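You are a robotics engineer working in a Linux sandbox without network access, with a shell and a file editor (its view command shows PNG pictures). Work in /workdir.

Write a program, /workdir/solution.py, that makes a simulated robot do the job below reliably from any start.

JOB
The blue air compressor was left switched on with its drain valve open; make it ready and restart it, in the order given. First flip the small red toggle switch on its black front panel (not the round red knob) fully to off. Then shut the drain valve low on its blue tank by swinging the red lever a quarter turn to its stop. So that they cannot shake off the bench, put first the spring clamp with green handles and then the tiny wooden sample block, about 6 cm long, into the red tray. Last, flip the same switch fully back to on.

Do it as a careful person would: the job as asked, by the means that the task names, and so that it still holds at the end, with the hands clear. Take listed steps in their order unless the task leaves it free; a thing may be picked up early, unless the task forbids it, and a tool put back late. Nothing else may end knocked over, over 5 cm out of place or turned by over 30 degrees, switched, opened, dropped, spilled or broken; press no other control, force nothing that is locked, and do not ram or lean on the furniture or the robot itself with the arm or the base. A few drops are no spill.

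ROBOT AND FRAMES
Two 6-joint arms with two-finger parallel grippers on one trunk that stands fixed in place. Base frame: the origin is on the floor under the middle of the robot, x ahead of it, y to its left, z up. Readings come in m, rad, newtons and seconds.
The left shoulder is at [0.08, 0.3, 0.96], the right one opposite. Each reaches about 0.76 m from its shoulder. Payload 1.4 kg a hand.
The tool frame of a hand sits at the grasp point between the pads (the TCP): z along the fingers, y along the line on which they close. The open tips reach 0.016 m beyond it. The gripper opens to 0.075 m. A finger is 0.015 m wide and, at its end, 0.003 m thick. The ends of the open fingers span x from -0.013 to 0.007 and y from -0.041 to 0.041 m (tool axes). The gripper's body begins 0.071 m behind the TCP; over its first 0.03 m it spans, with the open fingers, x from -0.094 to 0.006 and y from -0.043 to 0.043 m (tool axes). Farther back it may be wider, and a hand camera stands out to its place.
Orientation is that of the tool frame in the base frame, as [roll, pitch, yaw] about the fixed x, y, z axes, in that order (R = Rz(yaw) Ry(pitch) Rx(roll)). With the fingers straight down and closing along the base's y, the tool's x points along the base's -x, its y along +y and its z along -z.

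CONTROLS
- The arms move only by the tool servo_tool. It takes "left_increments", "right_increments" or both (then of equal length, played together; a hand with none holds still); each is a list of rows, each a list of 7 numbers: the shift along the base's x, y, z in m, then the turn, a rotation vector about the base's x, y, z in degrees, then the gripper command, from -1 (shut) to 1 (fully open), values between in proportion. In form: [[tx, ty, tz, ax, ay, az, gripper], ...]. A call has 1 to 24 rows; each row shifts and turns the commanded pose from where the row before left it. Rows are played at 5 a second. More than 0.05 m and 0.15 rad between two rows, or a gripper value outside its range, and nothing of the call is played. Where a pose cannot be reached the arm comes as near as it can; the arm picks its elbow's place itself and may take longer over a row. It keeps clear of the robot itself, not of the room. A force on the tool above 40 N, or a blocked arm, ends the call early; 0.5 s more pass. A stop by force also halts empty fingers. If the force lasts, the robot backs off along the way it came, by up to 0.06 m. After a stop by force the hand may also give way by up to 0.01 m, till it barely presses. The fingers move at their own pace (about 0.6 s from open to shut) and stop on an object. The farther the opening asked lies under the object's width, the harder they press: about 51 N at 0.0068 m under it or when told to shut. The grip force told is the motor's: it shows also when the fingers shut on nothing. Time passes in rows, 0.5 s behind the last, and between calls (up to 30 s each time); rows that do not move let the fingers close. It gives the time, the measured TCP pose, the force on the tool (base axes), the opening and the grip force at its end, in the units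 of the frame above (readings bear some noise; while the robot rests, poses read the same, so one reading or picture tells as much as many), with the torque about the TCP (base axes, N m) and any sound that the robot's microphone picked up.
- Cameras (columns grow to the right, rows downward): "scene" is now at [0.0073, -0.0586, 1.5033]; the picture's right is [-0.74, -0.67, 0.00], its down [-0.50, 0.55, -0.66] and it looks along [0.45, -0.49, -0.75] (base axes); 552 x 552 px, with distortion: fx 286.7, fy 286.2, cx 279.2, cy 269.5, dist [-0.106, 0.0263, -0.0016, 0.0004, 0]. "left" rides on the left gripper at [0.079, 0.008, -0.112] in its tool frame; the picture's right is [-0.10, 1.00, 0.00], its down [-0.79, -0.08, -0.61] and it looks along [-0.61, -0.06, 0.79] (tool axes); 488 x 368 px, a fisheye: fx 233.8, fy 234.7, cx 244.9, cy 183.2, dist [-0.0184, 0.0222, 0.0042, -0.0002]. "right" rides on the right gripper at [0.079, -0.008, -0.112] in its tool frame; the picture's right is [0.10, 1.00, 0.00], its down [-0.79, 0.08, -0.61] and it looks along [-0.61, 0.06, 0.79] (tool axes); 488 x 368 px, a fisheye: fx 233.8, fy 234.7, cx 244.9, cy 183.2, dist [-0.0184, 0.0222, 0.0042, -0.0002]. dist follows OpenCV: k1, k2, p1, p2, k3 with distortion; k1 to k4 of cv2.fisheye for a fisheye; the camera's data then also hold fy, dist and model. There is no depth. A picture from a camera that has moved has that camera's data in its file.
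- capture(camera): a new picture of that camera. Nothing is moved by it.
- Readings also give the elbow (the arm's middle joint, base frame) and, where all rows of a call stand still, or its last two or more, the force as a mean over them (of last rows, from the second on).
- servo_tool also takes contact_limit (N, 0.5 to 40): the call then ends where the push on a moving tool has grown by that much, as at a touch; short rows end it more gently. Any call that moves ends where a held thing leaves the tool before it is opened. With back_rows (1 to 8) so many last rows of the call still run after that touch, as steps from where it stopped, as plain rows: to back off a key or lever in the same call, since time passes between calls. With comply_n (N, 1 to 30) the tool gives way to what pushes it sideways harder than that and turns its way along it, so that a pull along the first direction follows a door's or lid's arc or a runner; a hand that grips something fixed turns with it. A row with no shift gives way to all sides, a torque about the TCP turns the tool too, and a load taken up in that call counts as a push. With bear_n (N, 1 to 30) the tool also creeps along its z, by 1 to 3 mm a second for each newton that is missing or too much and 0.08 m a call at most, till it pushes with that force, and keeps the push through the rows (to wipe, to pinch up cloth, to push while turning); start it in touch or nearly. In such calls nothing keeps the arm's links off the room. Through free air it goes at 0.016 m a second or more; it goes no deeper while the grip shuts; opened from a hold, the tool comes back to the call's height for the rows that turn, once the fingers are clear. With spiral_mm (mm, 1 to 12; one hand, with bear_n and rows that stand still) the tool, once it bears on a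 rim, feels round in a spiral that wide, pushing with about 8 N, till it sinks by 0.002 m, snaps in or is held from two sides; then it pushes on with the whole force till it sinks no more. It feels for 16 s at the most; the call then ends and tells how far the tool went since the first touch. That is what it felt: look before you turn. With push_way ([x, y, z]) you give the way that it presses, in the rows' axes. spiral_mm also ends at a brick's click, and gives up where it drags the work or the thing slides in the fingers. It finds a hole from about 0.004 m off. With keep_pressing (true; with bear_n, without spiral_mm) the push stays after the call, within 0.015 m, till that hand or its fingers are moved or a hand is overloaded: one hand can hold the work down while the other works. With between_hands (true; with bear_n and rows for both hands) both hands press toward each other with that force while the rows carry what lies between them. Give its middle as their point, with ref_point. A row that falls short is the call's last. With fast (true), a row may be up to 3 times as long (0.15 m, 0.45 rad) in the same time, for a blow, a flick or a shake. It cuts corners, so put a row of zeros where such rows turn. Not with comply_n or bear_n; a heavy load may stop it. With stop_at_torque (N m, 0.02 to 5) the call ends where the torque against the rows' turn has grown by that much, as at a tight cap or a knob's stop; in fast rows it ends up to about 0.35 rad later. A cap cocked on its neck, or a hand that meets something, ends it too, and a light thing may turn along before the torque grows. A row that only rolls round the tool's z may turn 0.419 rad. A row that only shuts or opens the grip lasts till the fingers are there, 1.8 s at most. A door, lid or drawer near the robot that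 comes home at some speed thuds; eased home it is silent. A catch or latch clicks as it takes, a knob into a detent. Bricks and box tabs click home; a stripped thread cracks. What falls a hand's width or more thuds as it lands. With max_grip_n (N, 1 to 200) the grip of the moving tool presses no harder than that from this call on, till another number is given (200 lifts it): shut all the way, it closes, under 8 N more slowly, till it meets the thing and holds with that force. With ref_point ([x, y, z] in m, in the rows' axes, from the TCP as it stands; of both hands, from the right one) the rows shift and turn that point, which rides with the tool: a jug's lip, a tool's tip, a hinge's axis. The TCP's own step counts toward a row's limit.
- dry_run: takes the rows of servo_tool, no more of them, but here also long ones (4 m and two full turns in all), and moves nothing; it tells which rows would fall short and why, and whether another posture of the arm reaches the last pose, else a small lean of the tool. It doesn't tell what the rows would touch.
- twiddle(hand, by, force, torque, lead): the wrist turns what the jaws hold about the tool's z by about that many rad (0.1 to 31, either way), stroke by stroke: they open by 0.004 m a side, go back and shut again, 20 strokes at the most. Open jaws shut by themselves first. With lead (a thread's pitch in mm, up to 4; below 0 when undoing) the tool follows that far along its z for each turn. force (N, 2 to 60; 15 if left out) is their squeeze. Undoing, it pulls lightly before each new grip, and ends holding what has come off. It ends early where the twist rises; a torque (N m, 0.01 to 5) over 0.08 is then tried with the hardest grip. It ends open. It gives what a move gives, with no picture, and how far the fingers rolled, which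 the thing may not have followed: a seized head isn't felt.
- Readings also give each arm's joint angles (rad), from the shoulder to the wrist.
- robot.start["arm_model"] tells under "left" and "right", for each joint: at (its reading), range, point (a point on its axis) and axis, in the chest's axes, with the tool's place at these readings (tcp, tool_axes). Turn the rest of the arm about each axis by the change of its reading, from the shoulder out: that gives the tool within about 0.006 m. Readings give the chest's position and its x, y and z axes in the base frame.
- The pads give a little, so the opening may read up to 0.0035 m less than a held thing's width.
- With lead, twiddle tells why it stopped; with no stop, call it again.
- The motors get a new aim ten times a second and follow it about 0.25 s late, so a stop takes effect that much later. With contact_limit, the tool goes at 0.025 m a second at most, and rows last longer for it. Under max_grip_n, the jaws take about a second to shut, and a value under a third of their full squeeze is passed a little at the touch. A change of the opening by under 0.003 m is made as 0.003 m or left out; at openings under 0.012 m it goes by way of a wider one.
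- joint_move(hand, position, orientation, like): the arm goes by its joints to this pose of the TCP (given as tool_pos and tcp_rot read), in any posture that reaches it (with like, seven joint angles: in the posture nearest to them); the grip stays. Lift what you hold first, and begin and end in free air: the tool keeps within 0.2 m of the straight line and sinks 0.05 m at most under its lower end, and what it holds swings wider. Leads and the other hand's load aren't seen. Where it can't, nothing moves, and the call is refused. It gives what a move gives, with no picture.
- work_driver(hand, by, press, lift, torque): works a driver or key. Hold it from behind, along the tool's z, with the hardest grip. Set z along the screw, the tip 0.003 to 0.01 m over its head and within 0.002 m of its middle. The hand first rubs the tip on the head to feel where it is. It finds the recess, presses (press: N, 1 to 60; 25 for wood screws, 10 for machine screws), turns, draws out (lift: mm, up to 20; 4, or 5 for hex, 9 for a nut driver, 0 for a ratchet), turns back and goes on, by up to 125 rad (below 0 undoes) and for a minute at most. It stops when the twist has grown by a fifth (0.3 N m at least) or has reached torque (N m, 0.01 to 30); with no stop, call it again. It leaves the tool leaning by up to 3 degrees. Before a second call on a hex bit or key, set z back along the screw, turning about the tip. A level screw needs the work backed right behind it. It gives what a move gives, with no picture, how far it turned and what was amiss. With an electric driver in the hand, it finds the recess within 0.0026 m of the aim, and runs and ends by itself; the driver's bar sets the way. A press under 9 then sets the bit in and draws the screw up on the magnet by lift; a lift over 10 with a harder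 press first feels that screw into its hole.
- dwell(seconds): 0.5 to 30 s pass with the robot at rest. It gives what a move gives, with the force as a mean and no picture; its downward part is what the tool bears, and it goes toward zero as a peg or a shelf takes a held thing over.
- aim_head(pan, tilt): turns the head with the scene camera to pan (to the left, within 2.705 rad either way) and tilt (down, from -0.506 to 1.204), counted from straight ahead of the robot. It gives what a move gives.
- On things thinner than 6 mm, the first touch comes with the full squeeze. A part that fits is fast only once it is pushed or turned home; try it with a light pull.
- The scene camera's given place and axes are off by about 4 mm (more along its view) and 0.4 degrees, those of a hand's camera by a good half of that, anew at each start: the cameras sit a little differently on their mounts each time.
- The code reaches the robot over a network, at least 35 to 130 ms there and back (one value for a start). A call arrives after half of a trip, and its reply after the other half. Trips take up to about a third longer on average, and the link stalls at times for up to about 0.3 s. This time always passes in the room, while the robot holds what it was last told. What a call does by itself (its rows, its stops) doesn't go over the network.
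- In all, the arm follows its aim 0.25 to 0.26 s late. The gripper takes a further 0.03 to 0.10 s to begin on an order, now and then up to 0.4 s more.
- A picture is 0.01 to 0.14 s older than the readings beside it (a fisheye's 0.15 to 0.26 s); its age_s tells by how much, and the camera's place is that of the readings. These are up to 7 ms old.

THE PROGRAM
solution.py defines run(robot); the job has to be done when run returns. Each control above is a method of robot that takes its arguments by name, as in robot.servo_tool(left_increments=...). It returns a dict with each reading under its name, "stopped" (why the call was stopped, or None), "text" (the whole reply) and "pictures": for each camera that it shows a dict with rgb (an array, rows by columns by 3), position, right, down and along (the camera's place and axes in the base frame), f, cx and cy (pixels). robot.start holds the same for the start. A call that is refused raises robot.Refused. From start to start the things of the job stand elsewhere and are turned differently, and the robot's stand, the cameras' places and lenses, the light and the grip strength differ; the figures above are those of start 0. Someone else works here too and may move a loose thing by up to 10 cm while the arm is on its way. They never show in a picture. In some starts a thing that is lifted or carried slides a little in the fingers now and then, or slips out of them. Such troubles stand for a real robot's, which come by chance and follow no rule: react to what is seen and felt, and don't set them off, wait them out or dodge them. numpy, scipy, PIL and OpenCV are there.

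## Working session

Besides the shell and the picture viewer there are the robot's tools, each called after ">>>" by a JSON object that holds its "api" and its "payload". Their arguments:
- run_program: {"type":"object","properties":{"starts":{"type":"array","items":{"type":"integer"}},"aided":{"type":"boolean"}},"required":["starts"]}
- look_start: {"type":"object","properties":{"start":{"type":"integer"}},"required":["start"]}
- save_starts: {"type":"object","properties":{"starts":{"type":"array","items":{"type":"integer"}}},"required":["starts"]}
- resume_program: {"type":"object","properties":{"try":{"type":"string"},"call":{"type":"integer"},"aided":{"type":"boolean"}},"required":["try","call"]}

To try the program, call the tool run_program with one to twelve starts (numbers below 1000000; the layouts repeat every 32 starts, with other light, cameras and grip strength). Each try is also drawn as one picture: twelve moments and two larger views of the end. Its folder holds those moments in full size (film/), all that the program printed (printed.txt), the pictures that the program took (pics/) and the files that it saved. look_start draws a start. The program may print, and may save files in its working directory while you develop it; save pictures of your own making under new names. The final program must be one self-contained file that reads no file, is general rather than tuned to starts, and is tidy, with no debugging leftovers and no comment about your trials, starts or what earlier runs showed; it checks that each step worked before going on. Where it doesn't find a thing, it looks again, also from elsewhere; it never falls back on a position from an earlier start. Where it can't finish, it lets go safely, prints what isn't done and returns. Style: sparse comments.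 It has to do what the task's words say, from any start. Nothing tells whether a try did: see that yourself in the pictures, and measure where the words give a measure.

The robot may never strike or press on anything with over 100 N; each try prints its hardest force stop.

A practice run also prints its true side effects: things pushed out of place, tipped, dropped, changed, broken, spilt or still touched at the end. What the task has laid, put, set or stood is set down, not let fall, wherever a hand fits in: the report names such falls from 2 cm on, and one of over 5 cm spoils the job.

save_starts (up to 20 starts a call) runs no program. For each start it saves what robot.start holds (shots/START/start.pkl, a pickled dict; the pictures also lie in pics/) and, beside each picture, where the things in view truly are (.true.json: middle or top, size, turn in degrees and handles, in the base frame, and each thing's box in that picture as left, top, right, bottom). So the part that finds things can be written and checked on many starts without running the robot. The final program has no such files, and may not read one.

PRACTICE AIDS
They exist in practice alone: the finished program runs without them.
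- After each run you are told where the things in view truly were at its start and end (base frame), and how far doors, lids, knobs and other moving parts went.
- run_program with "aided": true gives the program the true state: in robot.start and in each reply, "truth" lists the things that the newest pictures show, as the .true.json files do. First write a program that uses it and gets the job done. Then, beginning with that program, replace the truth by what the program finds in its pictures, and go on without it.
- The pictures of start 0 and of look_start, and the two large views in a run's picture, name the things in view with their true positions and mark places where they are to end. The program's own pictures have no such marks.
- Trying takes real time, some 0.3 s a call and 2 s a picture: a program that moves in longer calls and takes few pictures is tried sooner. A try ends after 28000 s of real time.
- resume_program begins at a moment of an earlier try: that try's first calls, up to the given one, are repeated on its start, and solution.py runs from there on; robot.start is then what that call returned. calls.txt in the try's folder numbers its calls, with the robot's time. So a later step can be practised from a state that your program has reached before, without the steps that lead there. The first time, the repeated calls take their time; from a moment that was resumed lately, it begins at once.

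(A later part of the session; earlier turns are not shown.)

View /workdir/runs/027_start62/film.png

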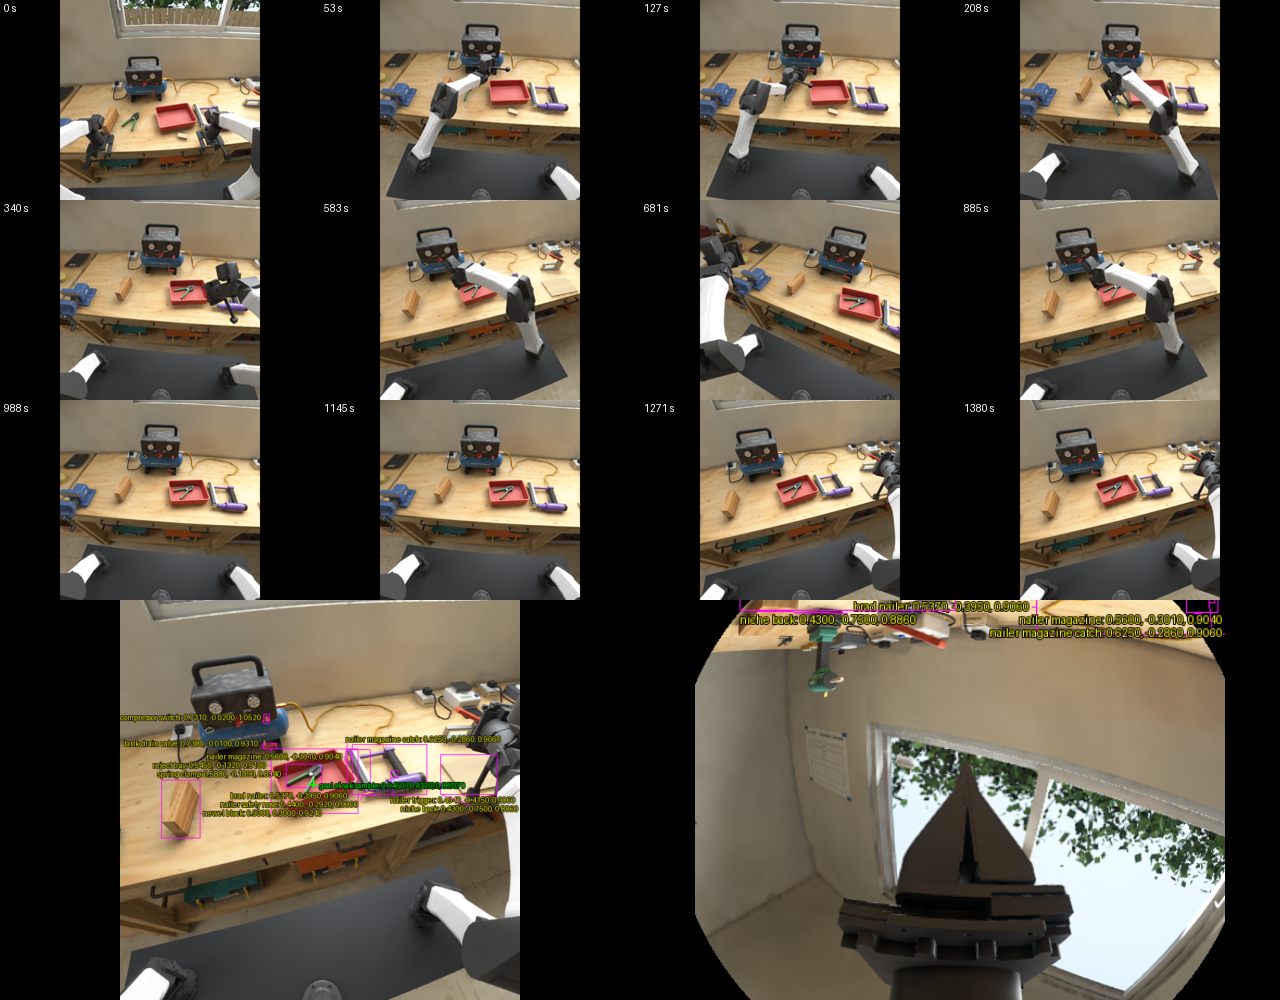

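```bash
cd /workdir; ls; wc -l dev/parts/*
```

```text
dev
pics
runs
shots
solution.py
start0
   16 dev/parts/00_head.py
   75 dev/parts/10_kin.py
  134 dev/parts/20_shapes.py
  316 dev/parts/30_vision.py
   79 dev/parts/40_room.py
  233 dev/parts/50_arm.py
  257 dev/parts/60_world.py
  141 dev/parts/70_controls.py
  343 dev/parts/80_carry.py
   27 dev/parts/90_run.py
 1621 total
```

```bash
cd /workdir; cat dev/parts/00_head* dev/parts/10_kin* dev/parts/20_shapes*
```

```text
"""Switch the compressor off, shut its drain valve, clear clamp and block into the tray, switch it on."""
import copy
import itertools
from typing import NamedTuple

import cv2
import numpy as np
from scipy.optimize import least_squares
from scipy.spatial import ConvexHull
from scipy.spatial.transform import Rotation

UP = np.array([0.0, 0.0, 1.0])
DEG = np.pi / 180
BENCH = 0.88


def rot(axis, angle):
    """Rotation matrices about a base axis (0, 1, 2) for an array of angles."""
    angle = np.asarray(angle, float)
    c, s = np.cos(angle), np.sin(angle)
    i, j = (axis + 1) % 3, (axis + 2) % 3
    R = np.zeros(angle.shape + (3, 3))
    R[..., axis, axis] = 1
    R[..., i, i], R[..., i, j], R[..., j, i], R[..., j, j] = c, -s, s, c
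    return R


def apply(R, v):
    return np.einsum('...ij,...j->...i', R, v)


def wrap(a, period=2 * np.pi):
    return (a + period / 2) % period - period / 2


LEVEL = rot(1, np.pi / 2)


def tool_rot(yaw, pitch, roll=0.0):
    """Fingers along `yaw`, `pitch` below the horizon; at roll 0 the camera is under them."""
    return rot(2, yaw) @ rot(1, pitch) @ LEVEL @ rot(2, roll)


class Chain:
    """Closed-form kinematics. Angles: pan, shoulder, elbow, wrist pitch, wrist yaw, roll."""

    def __init__(self, model, chest):
        moving = [i for i, (lo, hi) in enumerate(model['range']) if hi > lo]
        point = np.array(model['point'])[moving] + chest
        axis = np.array(model['axis'])[moving]
        tcp, R = np.array(model['tcp']) + chest, np.array(model['tool_axes']).T
        wrist = point[5] + axis[5] * ((point[4] - point[5]) @ axis[5])
        self.base = np.r_[point[0, :2], point[1, 2]]
        self.links = np.linalg.norm(np.diff([self.base, *point[1:4], wrist], axis=0), axis=1)
        self.offset = R.T @ (tcp - wrist)
        q = self.ik(tcp, R)[0]
        side = rot(2, q[0])[:, 1]
        own = [UP, side, side, side, (rot(2, q[0]) @ rot(1, q[1:4].sum()))[:, 0], R[:, 2]]
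        sign = np.sign((axis * own).sum(1))
        span = np.array(model['range'])[moving] - np.array(model['at'])[moving][:, None]
        self.low, self.high = np.sort(q[:, None] + sign[:, None] * span, axis=1).T
        self.low[2] = 0.0

    def ik(self, p, R):
        """Joint angles, and how far the pose lies beyond the stretched arm."""
        a1, a2, a3, a4 = self.links
        w = p - apply(R, self.offset) - self.base
        pan = np.arctan2(w[..., 1], w[..., 0])
        M = rot(2, -pan) @ R
        lean = np.arctan2(M[..., 0, 2], M[..., 2, 2]) % (2 * np.pi)
        yaw = -np.arcsin(np.clip(M[..., 1, 2], -1, 1))
        roll = np.arctan2(M[..., 1, 0], M[..., 1, 1])
        r = np.hypot(w[..., 0], w[..., 1]) - a1 - a4 * np.sin(lean)
        h = w[..., 2] - a4 * np.cos(lean)
        d = np.hypot(r, h)
        elbow = np.arccos(np.clip((d * d - a2 * a2 - a3 * a3) / (2 * a2 * a3), -1, 1))
        shoulder = np.arctan2(r, h) - np.arctan2(a3 * np.sin(elbow), a2 + a3 * np.cos(elbow))
        return np.stack([pan, shoulder, elbow, lean - shoulder - elbow, yaw, roll], -1), d - a2 - a3

    def joints(self, q):
        """Places of shoulder, elbow and the two wrist joints."""
        lean = np.cumsum(q[..., 1:4], -1)
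        r = self.links[0] + np.cumsum(self.links[1:] * np.sin(lean), -1)
        h = np.cumsum(self.links[1:] * np.cos(lean), -1)
        r = np.concatenate([np.full_like(r[..., :1], self.links[0]), r], -1)
        h = np.concatenate([np.zeros_like(h[..., :1]), h], -1)
        return self.base + np.stack([r * np.cos(q[..., :1]), r * np.sin(q[..., :1]), h], -1)

    def fk(self, q):
        R = rot(2, q[..., 0]) @ rot(1, q[..., 1:4].sum(-1)) @ rot(0, q[..., 4]) @ rot(2, q[..., 5])
        return self.joints(q)[..., 3, :] + apply(R, self.offset), R


# Shapes: lists of (colour channel, corners of a convex part), nearest part first. Heights count from the bench top.

def box(x, y, z):
    return np.array(list(itertools.product(x, y, z)), float)


def prism(outline, heights):
    return np.array([(x, y, z) for x, y in outline for z in heights], float)


def ring(x, y, z, radius, n=20):
    t = np.arange(n) * 2 * np.pi / n
    return np.stack([np.full(n, x), y + radius * np.cos(t), z + radius * np.sin(t)], -1)


def rounded(hx, hy, radius):
    return [(sx * (hx - radius + radius * np.cos(t)), sy * (hy - radius + radius * np.sin(t)))
            for sx in (-1, 1) for sy in (-1, 1) for t in np.linspace(0, np.pi / 2, 4)]


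def placed(points, pose):
    return points @ rot(2, pose[2]).T + [pose[0], pose[1], BENCH]


def shifted(p, R, old, new):
    """A hand pose that keeps its place to a thing which goes from one pose to another."""
    turn = rot(2, new[2] - old[2])
    return apply(turn, p - [*old[:2], 0]) + [*new[:2], 0], turn @ R


# The compressor's frame lies under the middle of its panel, x into it. The switch's angle counts upward,
# the lever's from shut (pointing right) to open (upright).
SWITCH_PIVOT = np.array([0.0, -0.09, 0.178])
VALVE_PIVOT = np.array([-0.0077, -0.06, 0.052])
SWITCH_THROW = 24 * DEG
PADDLE = box((-0.0258, -0.0015), (-0.0066, 0.0066), (-0.0028, 0.0028))
LEVER = box((-0.0034, 0.0034), (-0.044, 0.0055), (-0.0066, 0.0066))
KNOB = np.vstack([ring(0, 0, 0.178, 0.0173), ring(-0.0095, 0, 0.178, 0.0173),
                  box((-0.02,), (0,), (-0.017, 0.017)) @ rot(0, 45 * DEG).T + [0, 0, 0.178]])
GAUGES = [ring(-0.0104, y, 0.2404, 0.02) for y in (-0.06, 0.06)]
HOUSING = np.array([(x, y, z + 0.2153) for x, less in ((0.0048, 0.0045), (0.0093, 0), (0.146, 0))
                    for y, z in rounded(0.1276 - less, 0.0631 - less, 0.012 - less)])
TANK_X, TANK_Z, TANK_R, TANK_HALF, TANK_CAP = 0.08, 0.094, 0.065, 0.118, 0.053
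TANK = np.array([(TANK_X + TANK_R * np.cos(b) * np.cos(a), side * (TANK_HALF + TANK_CAP * np.sin(b)),
                  TANK_Z + TANK_R * np.cos(b) * np.sin(a))
                 for side in (-1, 1) for b in np.linspace(0, 1.45, 7) for a in np.arange(32) * np.pi / 16])


def compressor_shape(switch, lever):
    return [('red', PADDLE @ rot(1, switch).T + SWITCH_PIVOT), ('red', LEVER @ rot(0, -lever).T + VALVE_PIVOT),
            ('red', KNOB), ('bright', GAUGES[0]), ('bright', GAUGES[1]), ('black', HOUSING), ('blue', TANK)]


class Grip(NamedTuple):
    middle: tuple
    heading: float
    width: float
    dislike: float = 0.0
    tilts: tuple = (0.0, -11 * DEG, 11 * DEG)


class Thing(NamedTuple):
    name: str
    shape: list
    known_by: int  # how many of its parts have edges that can be relied on
    period: float  # the turn after which it looks the same
    pixel: float  # how finely it is searched for
    grips: tuple = ()
    tip: tuple = ()  # slope, roll and rise of a thing that leans on another
    upright: tuple = ()  # that thing as it would lie on its own

    def level(self):
        return self.upright or self

    def tipped(self, tip):
        if not len(tip):
            return self
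        shape = [(channel, corners @ tipping(tip).T + tip[2] * UP) for channel, corners in self.level().shape]
        return self._replace(shape=shape, tip=tuple(tip), upright=self.level())

    def corners(self):
        return np.vstack([corners for _, corners in self.shape])


def tipping(tip):
    return rot(1, tip[0]) @ rot(0, tip[1])


TRAY_HALF, TRAY_FLOOR_HALF, TRAY_TOP, TRAY_FLOOR = (0.1244, 0.0893), (0.1188, 0.084), 0.0605, 0.004
TRAY = Thing('tray', [('rosy', np.vstack([prism(rounded(*TRAY_HALF, 0.016), (TRAY_TOP - 0.004, TRAY_TOP)),
                                          prism(rounded(*TRAY_FLOOR_HALF, 0.012), (0.0015,))]))], 1, np.pi, 0.006)
TIMBER = Thing('timber', [('brown', box((-0.08, 0.08), (-0.019, 0.019), (0, 0.089)))], 1, np.pi, 0.005)

# The clamp's frame lies at its pivot, x toward the jaws. It is taken by the head or by one handle, so that it stays shut.
HEAD = prism([(x, s * y) for x, y in ((-0.001, 0.019), (0.037, 0.022), (0.062, 0.008)) for s in (-1, 1)], (0.001, 0.019))
HANDLE = prism([(0, 0.010), (0, 0.020), (-0.086, 0.035), (-0.085, 0.043)], (0.002, 0.018))
CLAMP = Thing('clamp', [('dark', HEAD), ('green', HANDLE), ('green', HANDLE * [1, -1, 1])], 3, 2 * np.pi, 0.004,
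              (Grip((0.013, 0, 0.01), 0.0, 0.041),
               *(Grip((-0.047, s * 0.028, 0.01), -s * 15.5 * DEG, 0.009, 1.5, (0.0,)) for s in (-1, 1))))
CLAMP_ON_EDGE = CLAMP._replace(
    shape=[(channel, corners - [0.002, -0.01, 0]) for channel, corners in CLAMP.tipped((9.8 * DEG, np.pi / 2, 0.028)).shape],
    grips=(Grip((0.016, 0, 0.026), 0.0, 0.019), Grip((-0.035, 0, 0.055), 0.0, 0.016)))


def block(length, width, height):
    top = box((-length / 2, length / 2), (-width / 2, width / 2), (height,))
    z = max(height - 0.023, 0.01)
    return Thing('block', [('pale', top), ('shade', np.vstack([top, top * [1, 1, 0]]))], 1, np.pi, 0.003,
                 (Grip((0, 0, z), 0.0, width), Grip((0, 0, z), np.pi / 2, length),
                  *(Grip((s * length / 4, 0, z), 0.0, width, 1.0) for s in (-1, 1)),
                  *(Grip((0, s * width / 4, z), np.pi / 2, length, 1.5) for s in (-1, 1))))


def leaning(slope, roll):
    return CLAMP.tipped((slope * DEG, roll * DEG, -CLAMP.tipped((slope * DEG, roll * DEG, 0)).corners()[:, 2].min()))


# After a fall the clamp may stand on its edge, lean on the tray or lie on its rim, and the block may lie on any face.
FORMS = {'clamp': [CLAMP, CLAMP_ON_EDGE, leaning(25, 0), leaning(-25, 0), leaning(0, 40), leaning(0, -40),
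                   CLAMP.tipped((0, 0, TRAY_TOP))],
         'block': [block(0.059, 0.0295, 0.0175), block(0.059, 0.0175, 0.0295), block(0.0295, 0.0175, 0.059)]}

TIP = np.array([0.0, 0.0, 0.016])


def hand_parts(opening):
    """Convex parts of a hand in its tool frame: two fingers, body, motor, camera, camera bracket."""
    stations = ((0.016, -0.010, 0.003), (-0.005, -0.022, 0.006), (-0.055, -0.08, 0.022), (-0.085, -0.08, 0.022))
    finger = np.vstack([box((back, 0.007), (opening / 2, opening / 2 + thick), (z,)) for z, back, thick in stations])
    return [finger, finger * [1, -1, 1], box((-0.094, 0.006), (-0.045, 0.045), (-0.1, -0.071)),
            box((-0.072, -0.016), (-0.028, 0.028), (-0.18, -0.1)), box((0.074, 0.102), (-0.018, 0.018), (-0.138, -0.11)),
            box((-0.016, 0.074), (-0.008, 0.008), (-0.13, -0.12))]
```

```bash
cd /workdir; cat dev/parts/30_vision* dev/parts/40_room*
```

```text
# Vision: shapes are laid over a picture and moved until their outlines sit on colour edges.

class View:
    """A picture with its camera. `hidden` marks the pixels that cannot show the bench."""

    def __init__(self, picture):
        self.rgb = picture['rgb']
        self.p = np.array(picture['position'], float)
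        self.R = Rotation.from_matrix(np.array([picture[k] for k in ('right', 'down', 'along')]).T).as_matrix()
        self.f, self.c = np.array([picture['f'], picture['fy']]), np.array([picture['cx'], picture['cy']])
        self.k, self.fisheye = np.array(picture['dist'], float), picture['model'] == 'fisheye'
        self.hidden = np.zeros(self.rgb.shape[:2], np.uint8)
        self.maps = colour_maps(self.rgb)
        if self.fisheye:
            v, u = np.indices(self.hidden.shape)
            radius = np.hypot(u - self.c[0], v - self.c[1]).astype(int)
            lit = np.bincount(radius.ravel(), self.rgb.max(2).ravel()) / np.maximum(np.bincount(radius.ravel()), 1)
            self.hidden[radius > np.nonzero(lit > 25)[0].max(initial=0) - 10] = 1

    def project(self, points):
        Q, k = (points - self.p) @ self.R, self.k
        if self.fisheye:
            r = np.hypot(Q[..., 0], Q[..., 1]) + 1e-12
            t = np.minimum(np.arctan2(r, Q[..., 2]), 1.7)
            return Q[..., :2] * (t * np.polyval([*k[::-1], 1], t * t) / r)[..., None] * self.f + self.c
        x, y = np.moveaxis(Q[..., :2] / np.maximum(Q[..., 2:], 1e-3), -1, 0)
        r2 = np.minimum(x * x + y * y, 4.0)
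        g = 1 + r2 * (k[0] + r2 * (k[1] + r2 * k[4]))
        return np.stack([x * g + 2 * k[2] * x * y + k[3] * (r2 + 2 * x * x),
                         y * g + k[2] * (r2 + 2 * y * y) + 2 * k[3] * x * y], -1) * self.f + self.c

    def moved(self, p, R):
        view = copy.copy(self)
        view.p, view.R = p, R
        return view

    def cover(self, mask, points, margin):
        uv = np.clip(self.project(points), -3000, 3000).astype(np.int32)
        hull = cv2.convexHull(uv)
        cv2.fillConvexPoly(mask, hull, 1)
        cv2.polylines(mask, [hull], True, 1, 2 * margin + 1)

    def without(self, parts, margin):
        """The same view with these convex parts hidden."""
        view = copy.copy(self)
        view.hidden = self.hidden.copy()
        for corners in parts:
            view.cover(view.hidden, corners, margin)
        return view

    def onto_level(self, points, z):
        ray = points - self.p
        return (self.p + ray * ((z - self.p[2]) / np.minimum(ray[..., 2], -1e-6))[..., None])[..., :2]


def colour_maps(rgb):
    """Channels scaled so that a step of 1 is a clear edge of the thing they are named for."""
    r, g, b = np.moveaxis(cv2.GaussianBlur(rgb.astype(np.float32), (0, 0), 0.7), -1, 0)
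    total = r + g + b + 30
    light = np.log(total)
    return {'red': np.clip(np.minimum(r - 2 * g + b, r - b) / total, 0, None) / 0.11,
            'rosy': np.clip((r - g) / (np.ptp([r, g, b], axis=0) + 40), 0, None) / 0.22,
            'green': np.clip(np.minimum(g - r, g - b) / total + 0.06, 0, None) / 0.06,
            'blue': np.clip(np.minimum(b - r, 2 * (g - r)) / total + 0.04, 0, None) / 0.12,
            'bright': light / 0.5, 'shade': -light / 0.2, 'dark': -np.log(r + 15) / 0.25,
            'pale': np.log((b + 10) / (r + 10) ** 0.7) / 0.1, 'glare': (b > 240).astype(np.float32),
            'brown': np.log((r + 10) / (g + 10)) / 0.05, 'black': -np.log(np.maximum(r, b) + 15) / 0.3}


def sample(image, uv, outside=0.0):
    flat = uv.reshape(-1, uv.shape[-2], 2).astype(np.float32)
    return cv2.remap(image, flat[..., 0], flat[..., 1], cv2.INTER_LINEAR, borderValue=outside).reshape(uv.shape[:-1])


def inside(polygon, points):
    edge = np.roll(polygon, -1, 0) - polygon
    rel = points[:, None] - polygon
    return (edge[:, 0] * rel[..., 1] - edge[:, 1] * rel[..., 0] > 0).all(1)


def facing(rays, down):
    """Axes (right, down, along) of a pinhole camera that looks into the middle of these rays."""
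    along = (rays / np.linalg.norm(rays, axis=1, keepdims=True)).sum(0)
    right = np.cross(down, along)
    axes = np.stack([right, np.cross(along, right), along], -1)
    return axes / np.linalg.norm(axes, axis=0)


def flattened(rays, axes):
    rays = rays @ axes
    return rays[:, :2] / np.maximum(rays[:, 2:], 1e-3)


class Outline:
    """Points along the silhouettes of a shape's parts, each a mix of two corners."""

    def __init__(self, view, shape, step):
        corners = np.vstack([c for _, c in shape])
        rays, uv = corners - view.p, view.project(corners)
        pieces, fronts, first = [], [], 0
        for part, (channel, own) in enumerate(shape):
            axes = facing(own - view.p, view.R[:, 1])
            a = first + cv2.convexHull(flattened(own - view.p, axes).astype(np.float32), returnPoints=False)[:, 0]
            b, first = np.roll(a, -1), first + len(own)
            ends = np.r_[0, np.cumsum(np.linalg.norm(uv[a] - uv[b], axis=1) + 1e-6)]
            n = int(np.clip(ends[-1] / step, 12, 120))
            at = (np.arange(n) + 0.5) * ends[-1] / n
            k = np.searchsorted(ends, at) - 1
            t = (at - ends[k]) / np.diff(ends)[k]
            points = rays[a[k]] + t[:, None] * (rays[b[k]] - rays[a[k]])
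            points += 0.02 * (points - rays[a].mean(0)) * (1 if channel != 'shade' else -1)
            keep = np.full(n, channel is not None)
            for front, its_axes in fronts:
                keep &= ~inside(front, flattened(points, its_axes))
            fronts.append((flattened(rays[a], axes), axes))
            pieces.append((np.full(n, part)[keep], a[k][keep], b[k][keep], t[keep]))
        self.part, self.a, self.b, self.t = map(np.concatenate, zip(*pieces))
        self.channels = [channel for channel, _ in shape]

    def points(self, shape, ahead=0.0):
        corners = np.vstack([c for _, c in shape])
        return corners[self.a] + (self.t + ahead)[:, None] * (corners[self.b] - corners[self.a])

    def drawn(self, shape, project):
        """Places and outward normals."""
        uv = project(self.points(shape))
        d = project(self.points(shape, 0.01)) - uv
        return uv, np.stack([d[:, 1], -d[:, 0]], -1) / (np.linalg.norm(d, axis=1, keepdims=True) + 1e-12)

    def read(self, maps, uv):
        """Each point's own channel at uv (points, n, 2)."""
        values = np.zeros(uv.shape[:-1], np.float32)
        for part in np.unique(self.part):
            values[self.part == part] = sample(maps[self.channels[part]], uv[self.part == part])
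        return values

    def contrast(self, maps, hidden, uv, normal, gap):
        """How clear the edge is (-1 to 1) and whether it is in sight, at uv (points, n, 2)."""
        inner, outer = uv - gap * normal[:, None], uv + gap * normal[:, None]
        seen = sample(hidden.astype(np.float32), uv, 1.0) < 0.01
        return np.clip(self.read(maps, inner) - self.read(maps, outer), -1, 1) * seen, seen


def at_pose(shape, pose):
    return [(channel, placed(corners, pose)) for channel, corners in shape]


def blurred(maps, shape, sigma):
    return {c: cv2.GaussianBlur(maps[c], (0, 0), sigma) for c, _ in shape if c}


def grid(reach, step):
    line = np.arange(-int(reach / step), int(reach / step) + 1) * step
    return np.stack(np.meshgrid(line, line), -1).reshape(-1, 2).astype(float)


def match(view, shape):
    """Per part: the mean clearness of its outline in sight, and the share of the outline that is in sight."""
    outline = Outline(view, shape, 3)
    uv, normal = outline.drawn(shape, view.project)
    value, seen = outline.contrast(view.maps, view.hidden, uv[:, None], normal, 2.0)
    total, count, sight = (np.bincount(outline.part, w, len(shape)) for w in (value[:, 0], None, seen[:, 0]))
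    return total / np.maximum(sight, 1), sight / np.maximum(count, 1)


def likeness(view, shape, least_sight, in_glare=0.0):
    """How well a shape fits all round: half its outline's mean clearness, half that of the worst stretch."""
    outline = Outline(view, shape, 1.5)
    uv, normal = outline.drawn(shape, view.project)
    slack = 0.0012 * view.f[0] / np.linalg.norm(shape[0][1].mean(0) - view.p)
    probes = uv[:, None] + np.linspace(-slack, slack, 5)[:, None] * normal[:, None]
    value, seen = outline.contrast(view.maps, view.hidden, probes, normal, 2.0)
    seen = seen.all(1)
    if seen.mean() < least_sight:
        return 0.0
    value = np.where(sample(view.maps['glare'], uv - 2 * normal) > 0.5, np.maximum(value.max(1), in_glare), value.max(1))[seen]
    window = np.ones(len(value) * len(shape) // 7 + 1)
    return (value.mean() + np.convolve(np.tile(value, 2), window / len(window), 'valid').min()) / 2


def refine(model, x, mean, sigma, reaches=(7, 5, 3, 2)):
    """Fits x to the edges nearby; model(x) gives (view, shape), and x has a prior (mean, sigma)."""
    x, mean, sigma = (np.array(v, float) for v in (x, mean, sigma))
    for reach in reaches:
        view, shape = model(x)
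        outline = Outline(view, shape, 3)
        uv, normal = outline.drawn(shape, view.project)
        along = np.arange(-reach, reach + 0.1, 0.5)
        probes = uv[:, None] + along[:, None] * normal[:, None]
        drop = outline.read(view.maps, probes - normal[:, None]) - outline.read(view.maps, probes + normal[:, None])
        best = np.clip((drop * np.exp(-0.5 * (along / reach) ** 2)).argmax(1), 1, len(along) - 2)
        before, peak, after = (drop[np.arange(len(uv)), best + i] for i in (-1, 0, 1))
        offset = along[best] + np.clip(0.25 * (before - after) / np.minimum(before - 2 * peak + after, -1e-6), -0.5, 0.5)
        weight = np.clip(peak / 0.5 - 0.3, 0, 1) * (sample(view.hidden.astype(np.float32), probes, 1.0).max(1) < 0.01)
        J = np.zeros((len(uv), len(x)))
        for i, nudge in enumerate(np.eye(len(x)) * 1e-4):
            moved_view, moved = model(x + nudge)
            J[:, i] = ((moved_view.project(outline.points(moved)) - uv) * normal).sum(1) / 1e-4
        step = np.zeros(len(x))
        for scale in (reach, reach / 2, reach / 3, reach / 3):
            w = weight * 0.2 / (1 + ((offset - J @ step) / scale) ** 2) ** 2
            step = np.linalg.solve(J.T @ (w[:, None] * J) + np.diag(sigma ** -2), J.T @ (w * offset) + (mean - x) / sigma ** 2)
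        x = x + step
    return x


def search(view, shape, centre, reach, yaws, cell=0.09, pixel=0.003, keep=3):
    """Likely poses (x, y, yaw) of a shape on the bench within `reach` of `centre`, best first."""
    corners = np.vstack([c for _, c in shape])
    level = BENCH + corners[:, 2].mean()
    n = int((reach + cell + 2 * np.abs(corners[:, :2]).max()) / pixel)
    floor = grid(n, 1) * pixel + centre
    source = view.project(np.c_[floor, np.full(len(floor), level)]).reshape(2 * n + 1, -1, 2)
    maps = blurred({c: sample(view.maps[c], source) for c, _ in shape if c}, shape, 0.8)
    hidden = sample(view.hidden.astype(np.float32), source, 1.0)
    tiles = 2 * int(np.ceil(reach / (2 * cell) - 0.5)) + 1
    shifts, found = grid(reach / tiles / pixel + 0.5, 1), []
    for middle in centre + grid(tiles // 2, 1) * 2 * reach / tiles:
        for yaw in yaws:
            posed = at_pose(shape, (*middle, yaw))
            outline = Outline(view, posed, 0.008 * view.f[0] / np.linalg.norm(np.r_[middle, level] - view.p))
            uv, normal = outline.drawn(posed, lambda P: (view.onto_level(P, level) - centre) / pixel + n)
            value, seen = outline.contrast(maps, hidden, uv[:, None] + shifts, -normal, 1.3)
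            score = value.sum(0) / np.maximum(seen.sum(0), 0.8 * len(uv))
            found.append((score.max(), (*(middle + shifts[score.argmax()] * pixel), yaw)))
    poses = []
    for _, pose in sorted(found, reverse=True):
        if len(poses) < keep and all(np.hypot(pose[0] - p[0], pose[1] - p[1]) > 0.02 or
                                     abs(wrap(pose[2] - p[2])) > 0.6 for p in poses):
            poses.append(np.array(pose))
    return poses


def align(views, error, doubt, shape):
    """The joint error with which a shape of known place roughly covers its image; views(error) gives the View."""
    view, shifts, best = views(error), grid(54, 3), (-np.inf,)
    maps = blurred(view.maps, shape, 2.0)
    for roll, ahead in itertools.product((-4 * DEG, 0, 4 * DEG), (-0.015, 0, 0.015)):
        trial = view.moved(view.p + ahead * view.R[:, 2], view.R @ rot(2, roll))
        outline = Outline(trial, shape, 5)
        uv, normal = outline.drawn(shape, trial.project)
        value = outline.contrast(maps, view.hidden, uv[:, None] + shifts, normal, 3.0)[0]
        k = value.mean(0).argmax()
        if value[:, k].mean() > best[0]:
            clear = value[:, k] > 0.3
            best = value[:, k].mean(), outline.points(shape)[clear], uv[clear] + shifts[k]
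    _, points, uv = best
    return least_squares(lambda x: np.r_[0.1 * (views(x).project(points) - uv).ravel(), (x - error) / doubt],
                         error, x_scale=0.01).x


def redness(view, shape, part):
    """Sum over a part's image of how far it is red rather than not."""
    mask = np.zeros_like(view.hidden)
    view.cover(mask, shape[part][1], 0)
    return (np.minimum(view.maps['red'][(mask > 0) & (view.hidden == 0)], 1) - 0.5).sum()


def woody(view, corners, brightness, most_red):
    """Whether what these corners enclose is mostly of the colour of wood, and so bright against the picture."""
    mask = np.zeros_like(view.hidden)
    view.cover(mask, (3 * corners + corners.mean(0)) / 4, 0)
    face = (mask > 0) & (view.hidden == 0)
    r, g, b = view.rgb[face].T.astype(float)
    bright = r + g + b > brightness * np.percentile(view.rgb[::4, ::4].sum(2)[view.hidden[::4, ::4] == 0], 75)
    return (bright & (r > 0.92 * np.maximum(g, b)) & (view.maps['red'][face] < most_red)).sum() > 0.7 * face.sum() + 4


def rating(view, thing, pose, floor=0.0):
    shape = [(channel, corners + floor * UP) for channel, corners in at_pose(thing.shape, pose)]
    if thing.name != 'block':
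        return likeness(view, shape, 0.25 if thing is TRAY and view.fisheye else 0.55)
    (_, top), (_, body) = shape
    if not (woody(view, top, 0.6, 0.5) and woody(view, body, 0.2, np.inf)):
        return 0.0
    # Where glare drowns the edges of the top, the shaded sides have to tell.
    return likeness(view, shape[:1], 0.55, 0.8 * match(view, shape)[0][1])


def candidates(view, thing, centre, reach, cell):
    yaws = np.arange(0, thing.period, 10 * DEG)
    return [pose for n in sorted({thing.known_by, len(thing.shape)})
            for pose in search(view, thing.shape[:n], centre, reach, yaws, cell, thing.pixel, 8 if reach > 0.2 else 5)]


def fitted(view, shape, pose):
    return refine(lambda x: (view, at_pose(shape, x)), pose, pose, (0.05, 0.05, 0.5), (4, 3, 2, 2))


def bench_edge(view, pose):
    """Where the bench ends in front of the compressor, in its frame: at the first long step from light to dark."""
    ahead = np.arange(-0.25, -0.7, -0.004)
    uv = view.project(placed(box(ahead, np.arange(-0.45, 0.45, 0.01), (0,)), pose)).reshape(len(ahead), -1, 2)
    light, seen = sample(view.maps['bright'], uv), sample(view.hidden.astype(np.float32), uv, 1.0) < 0.01
    seen = seen[:-3] & seen[3:]
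    drop = (np.clip(light[:-3] - light[3:], -0.25, 0.25) * seen).sum(1) / np.maximum(seen.sum(1), 20)
    return min(ahead[:-3][drop > 0.16][:1], default=-0.7) - 0.015


def find_compressor(view, shape):
    """Its pose, looked for around the bluest spots of the picture, or None."""
    floor = grid(1.2, 0.02)
    blue = cv2.GaussianBlur(np.minimum(view.maps['blue'], 1) * (view.hidden == 0), (0, 0), 5)
    blue = sample(blue, view.project(np.c_[floor, np.full(len(floor), BENCH + TANK_Z)]))
    for _ in range(4):
        seed = floor[blue.argmax()]
        blue[np.linalg.norm(floor - seed, axis=1) < 0.2] = 0
        yaws = np.arctan2(seed[1], seed[0]) + np.arange(-56, 57, 8) * DEG
        poses = search(view, shape, seed * (1 - 0.08 / max(np.hypot(*seed), 0.1)), 0.13, yaws, 0.05, 0.005, 3)
        for pose in (fitted(view, shape, pose) for pose in poses):
            clear, sight = match(view, at_pose(shape, pose))
            if clear @ sight > 4.3:
                return pose
    return None


# Clearance: a hand is a cloud of points, a thing on the bench a few boxes (x, y, z ranges in its own frame).

PADDLE_BOX = ((-0.025, 0.0), (-0.097, -0.083), (0.164, 0.192))
LEVER_BOX = ((-0.012, 0.03), (-0.105, -0.05), (0.04, 0.096))
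BOXES = {
    'compressor': [((0.0, 0.15), (-0.128, 0.128), (0.152, 0.37)), ((-0.012, 0.0), (-0.082, 0.082), (0.22, 0.262)),
                   ((-0.022, 0.0), (-0.02, 0.02), (0.158, 0.198)), ((-0.03, 0.0), (0.08, 0.12), (0.15, 0.2)),
                   ((0.015, 0.145), (-0.172, 0.172), (0.0, 0.16)), ((0.006, 0.15), (-0.132, -0.104), (0.0, 0.028)),
                   PADDLE_BOX, LEVER_BOX],
    'tray': [((-0.124, 0.124), sorted((s * 0.081, s * 0.089)), (0.0, TRAY_TOP)) for s in (-1, 1)] +
            [(sorted((s * 0.115, s * 0.124)), (-0.089, 0.089), (0.0, TRAY_TOP)) for s in (-1, 1)],
    'timber': [((-0.08, 0.08), (-0.019, 0.019), (0.0, 0.089))],
    'clamp': [((-0.02, 0.062), (-0.024, 0.024), (0.0, 0.02)), ((-0.055, -0.02), (-0.034, 0.034), (0.0, 0.02)),
              ((-0.087, -0.055), (-0.044, 0.044), (0.0, 0.02))],
    'block': [((-0.03, 0.03), (-0.015, 0.015), (0.0, 0.019))]}
# Unknown things are taken to be low where the work is done, and tall to either side of it.
CLUTTER = 0.06
BOXES['compressor'] += [((-0.6, 0.2), sorted((s * 0.43, s * 1.2)), (0.0, 0.16)) for s in (-1, 1)]
LINK_RADIUS = 0.05
HOVER = 0.1


def lattice(corners, step=0.025):
    """Points over the faces of the box around these corners."""
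    low, high = corners.min(0), corners.max(0)
    points = box(*(np.linspace(a, b, int((b - a) / step) + 2) for a, b in zip(low, high)))
    return points[(np.isclose(points, low) | np.isclose(points, high)).any(1)]


def pieces(x, y, z, step=0.04):
    """A box cut up so that a fisheye hardly bends the edges of a piece."""
    xs, ys = (np.linspace(a, b, int((b - a) / step) + 2) for a, b in (x, y))
    return [box(xs[i:i + 2], ys[j:j + 2], z) for i in range(len(xs) - 1) for j in range(len(ys) - 1)]


def hand_points(opening):
    """The points of the fingers, and those of the rest of the hand."""
    finger, _, *rest = hand_parts(opening)
    stations = finger.reshape(4, 4, 3)
    rings = np.vstack([np.linspace(a, b, 4, endpoint=False) for a, b in zip(stations[:2], stations[1:])])
    finger = np.vstack([rings.reshape(-1, 3), (rings[:, 1] + rings[:, 3]) / 2])
    return np.vstack([finger, finger * [1, -1, 1]]), np.vstack([lattice(part) for part in rest])


def box_distances(points, name, pose, without=()):
    """For each box of a thing: its ranges, and how far the points lie outside it."""
    x, y, z = np.moveaxis(((points - [*pose[:2], BENCH]) @ rot(2, pose[2])).astype(np.float32), -1, 0)
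    for ranges in BOXES[name]:
        if ranges not in without:
            dx, dy, dz = (np.maximum(low - v, v - high) for v, (low, high) in zip((x, y, z), ranges))
            outside = np.sqrt(np.maximum(dx, 0) ** 2 + np.maximum(dy, 0) ** 2 + np.maximum(dz, 0) ** 2)
            yield ranges, outside + np.minimum(np.maximum(np.maximum(dx, dy), dz), 0)


def distance(points, poses, without=()):
    """From each point to the nearest box of the things at these poses."""
    nearest = np.full(points.shape[:-1], 1.0, np.float32)
    for name, pose in poses.items():
        if name not in without:
            for _, outside in box_distances(points, name, pose, without):
                nearest = np.minimum(nearest, outside)
    return nearest


def clearance(points, shape):
    """About how far the nearest of these points lies outside a shape."""
    faces = [ConvexHull(corners).equations for _, corners in shape if np.ptp(corners[:, 2])]
    return min((points @ planes[:, :3].T + planes[:, 3]).max(1).min() for planes in faces)


def carried(points, p, R):
    return p[..., None, :] + points @ np.swapaxes(R, -1, -2)


def short(value, wanted):
    """By what share a value falls short of what is wanted, squared."""
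    return np.maximum(1 - value / wanted, 0) ** 2
```

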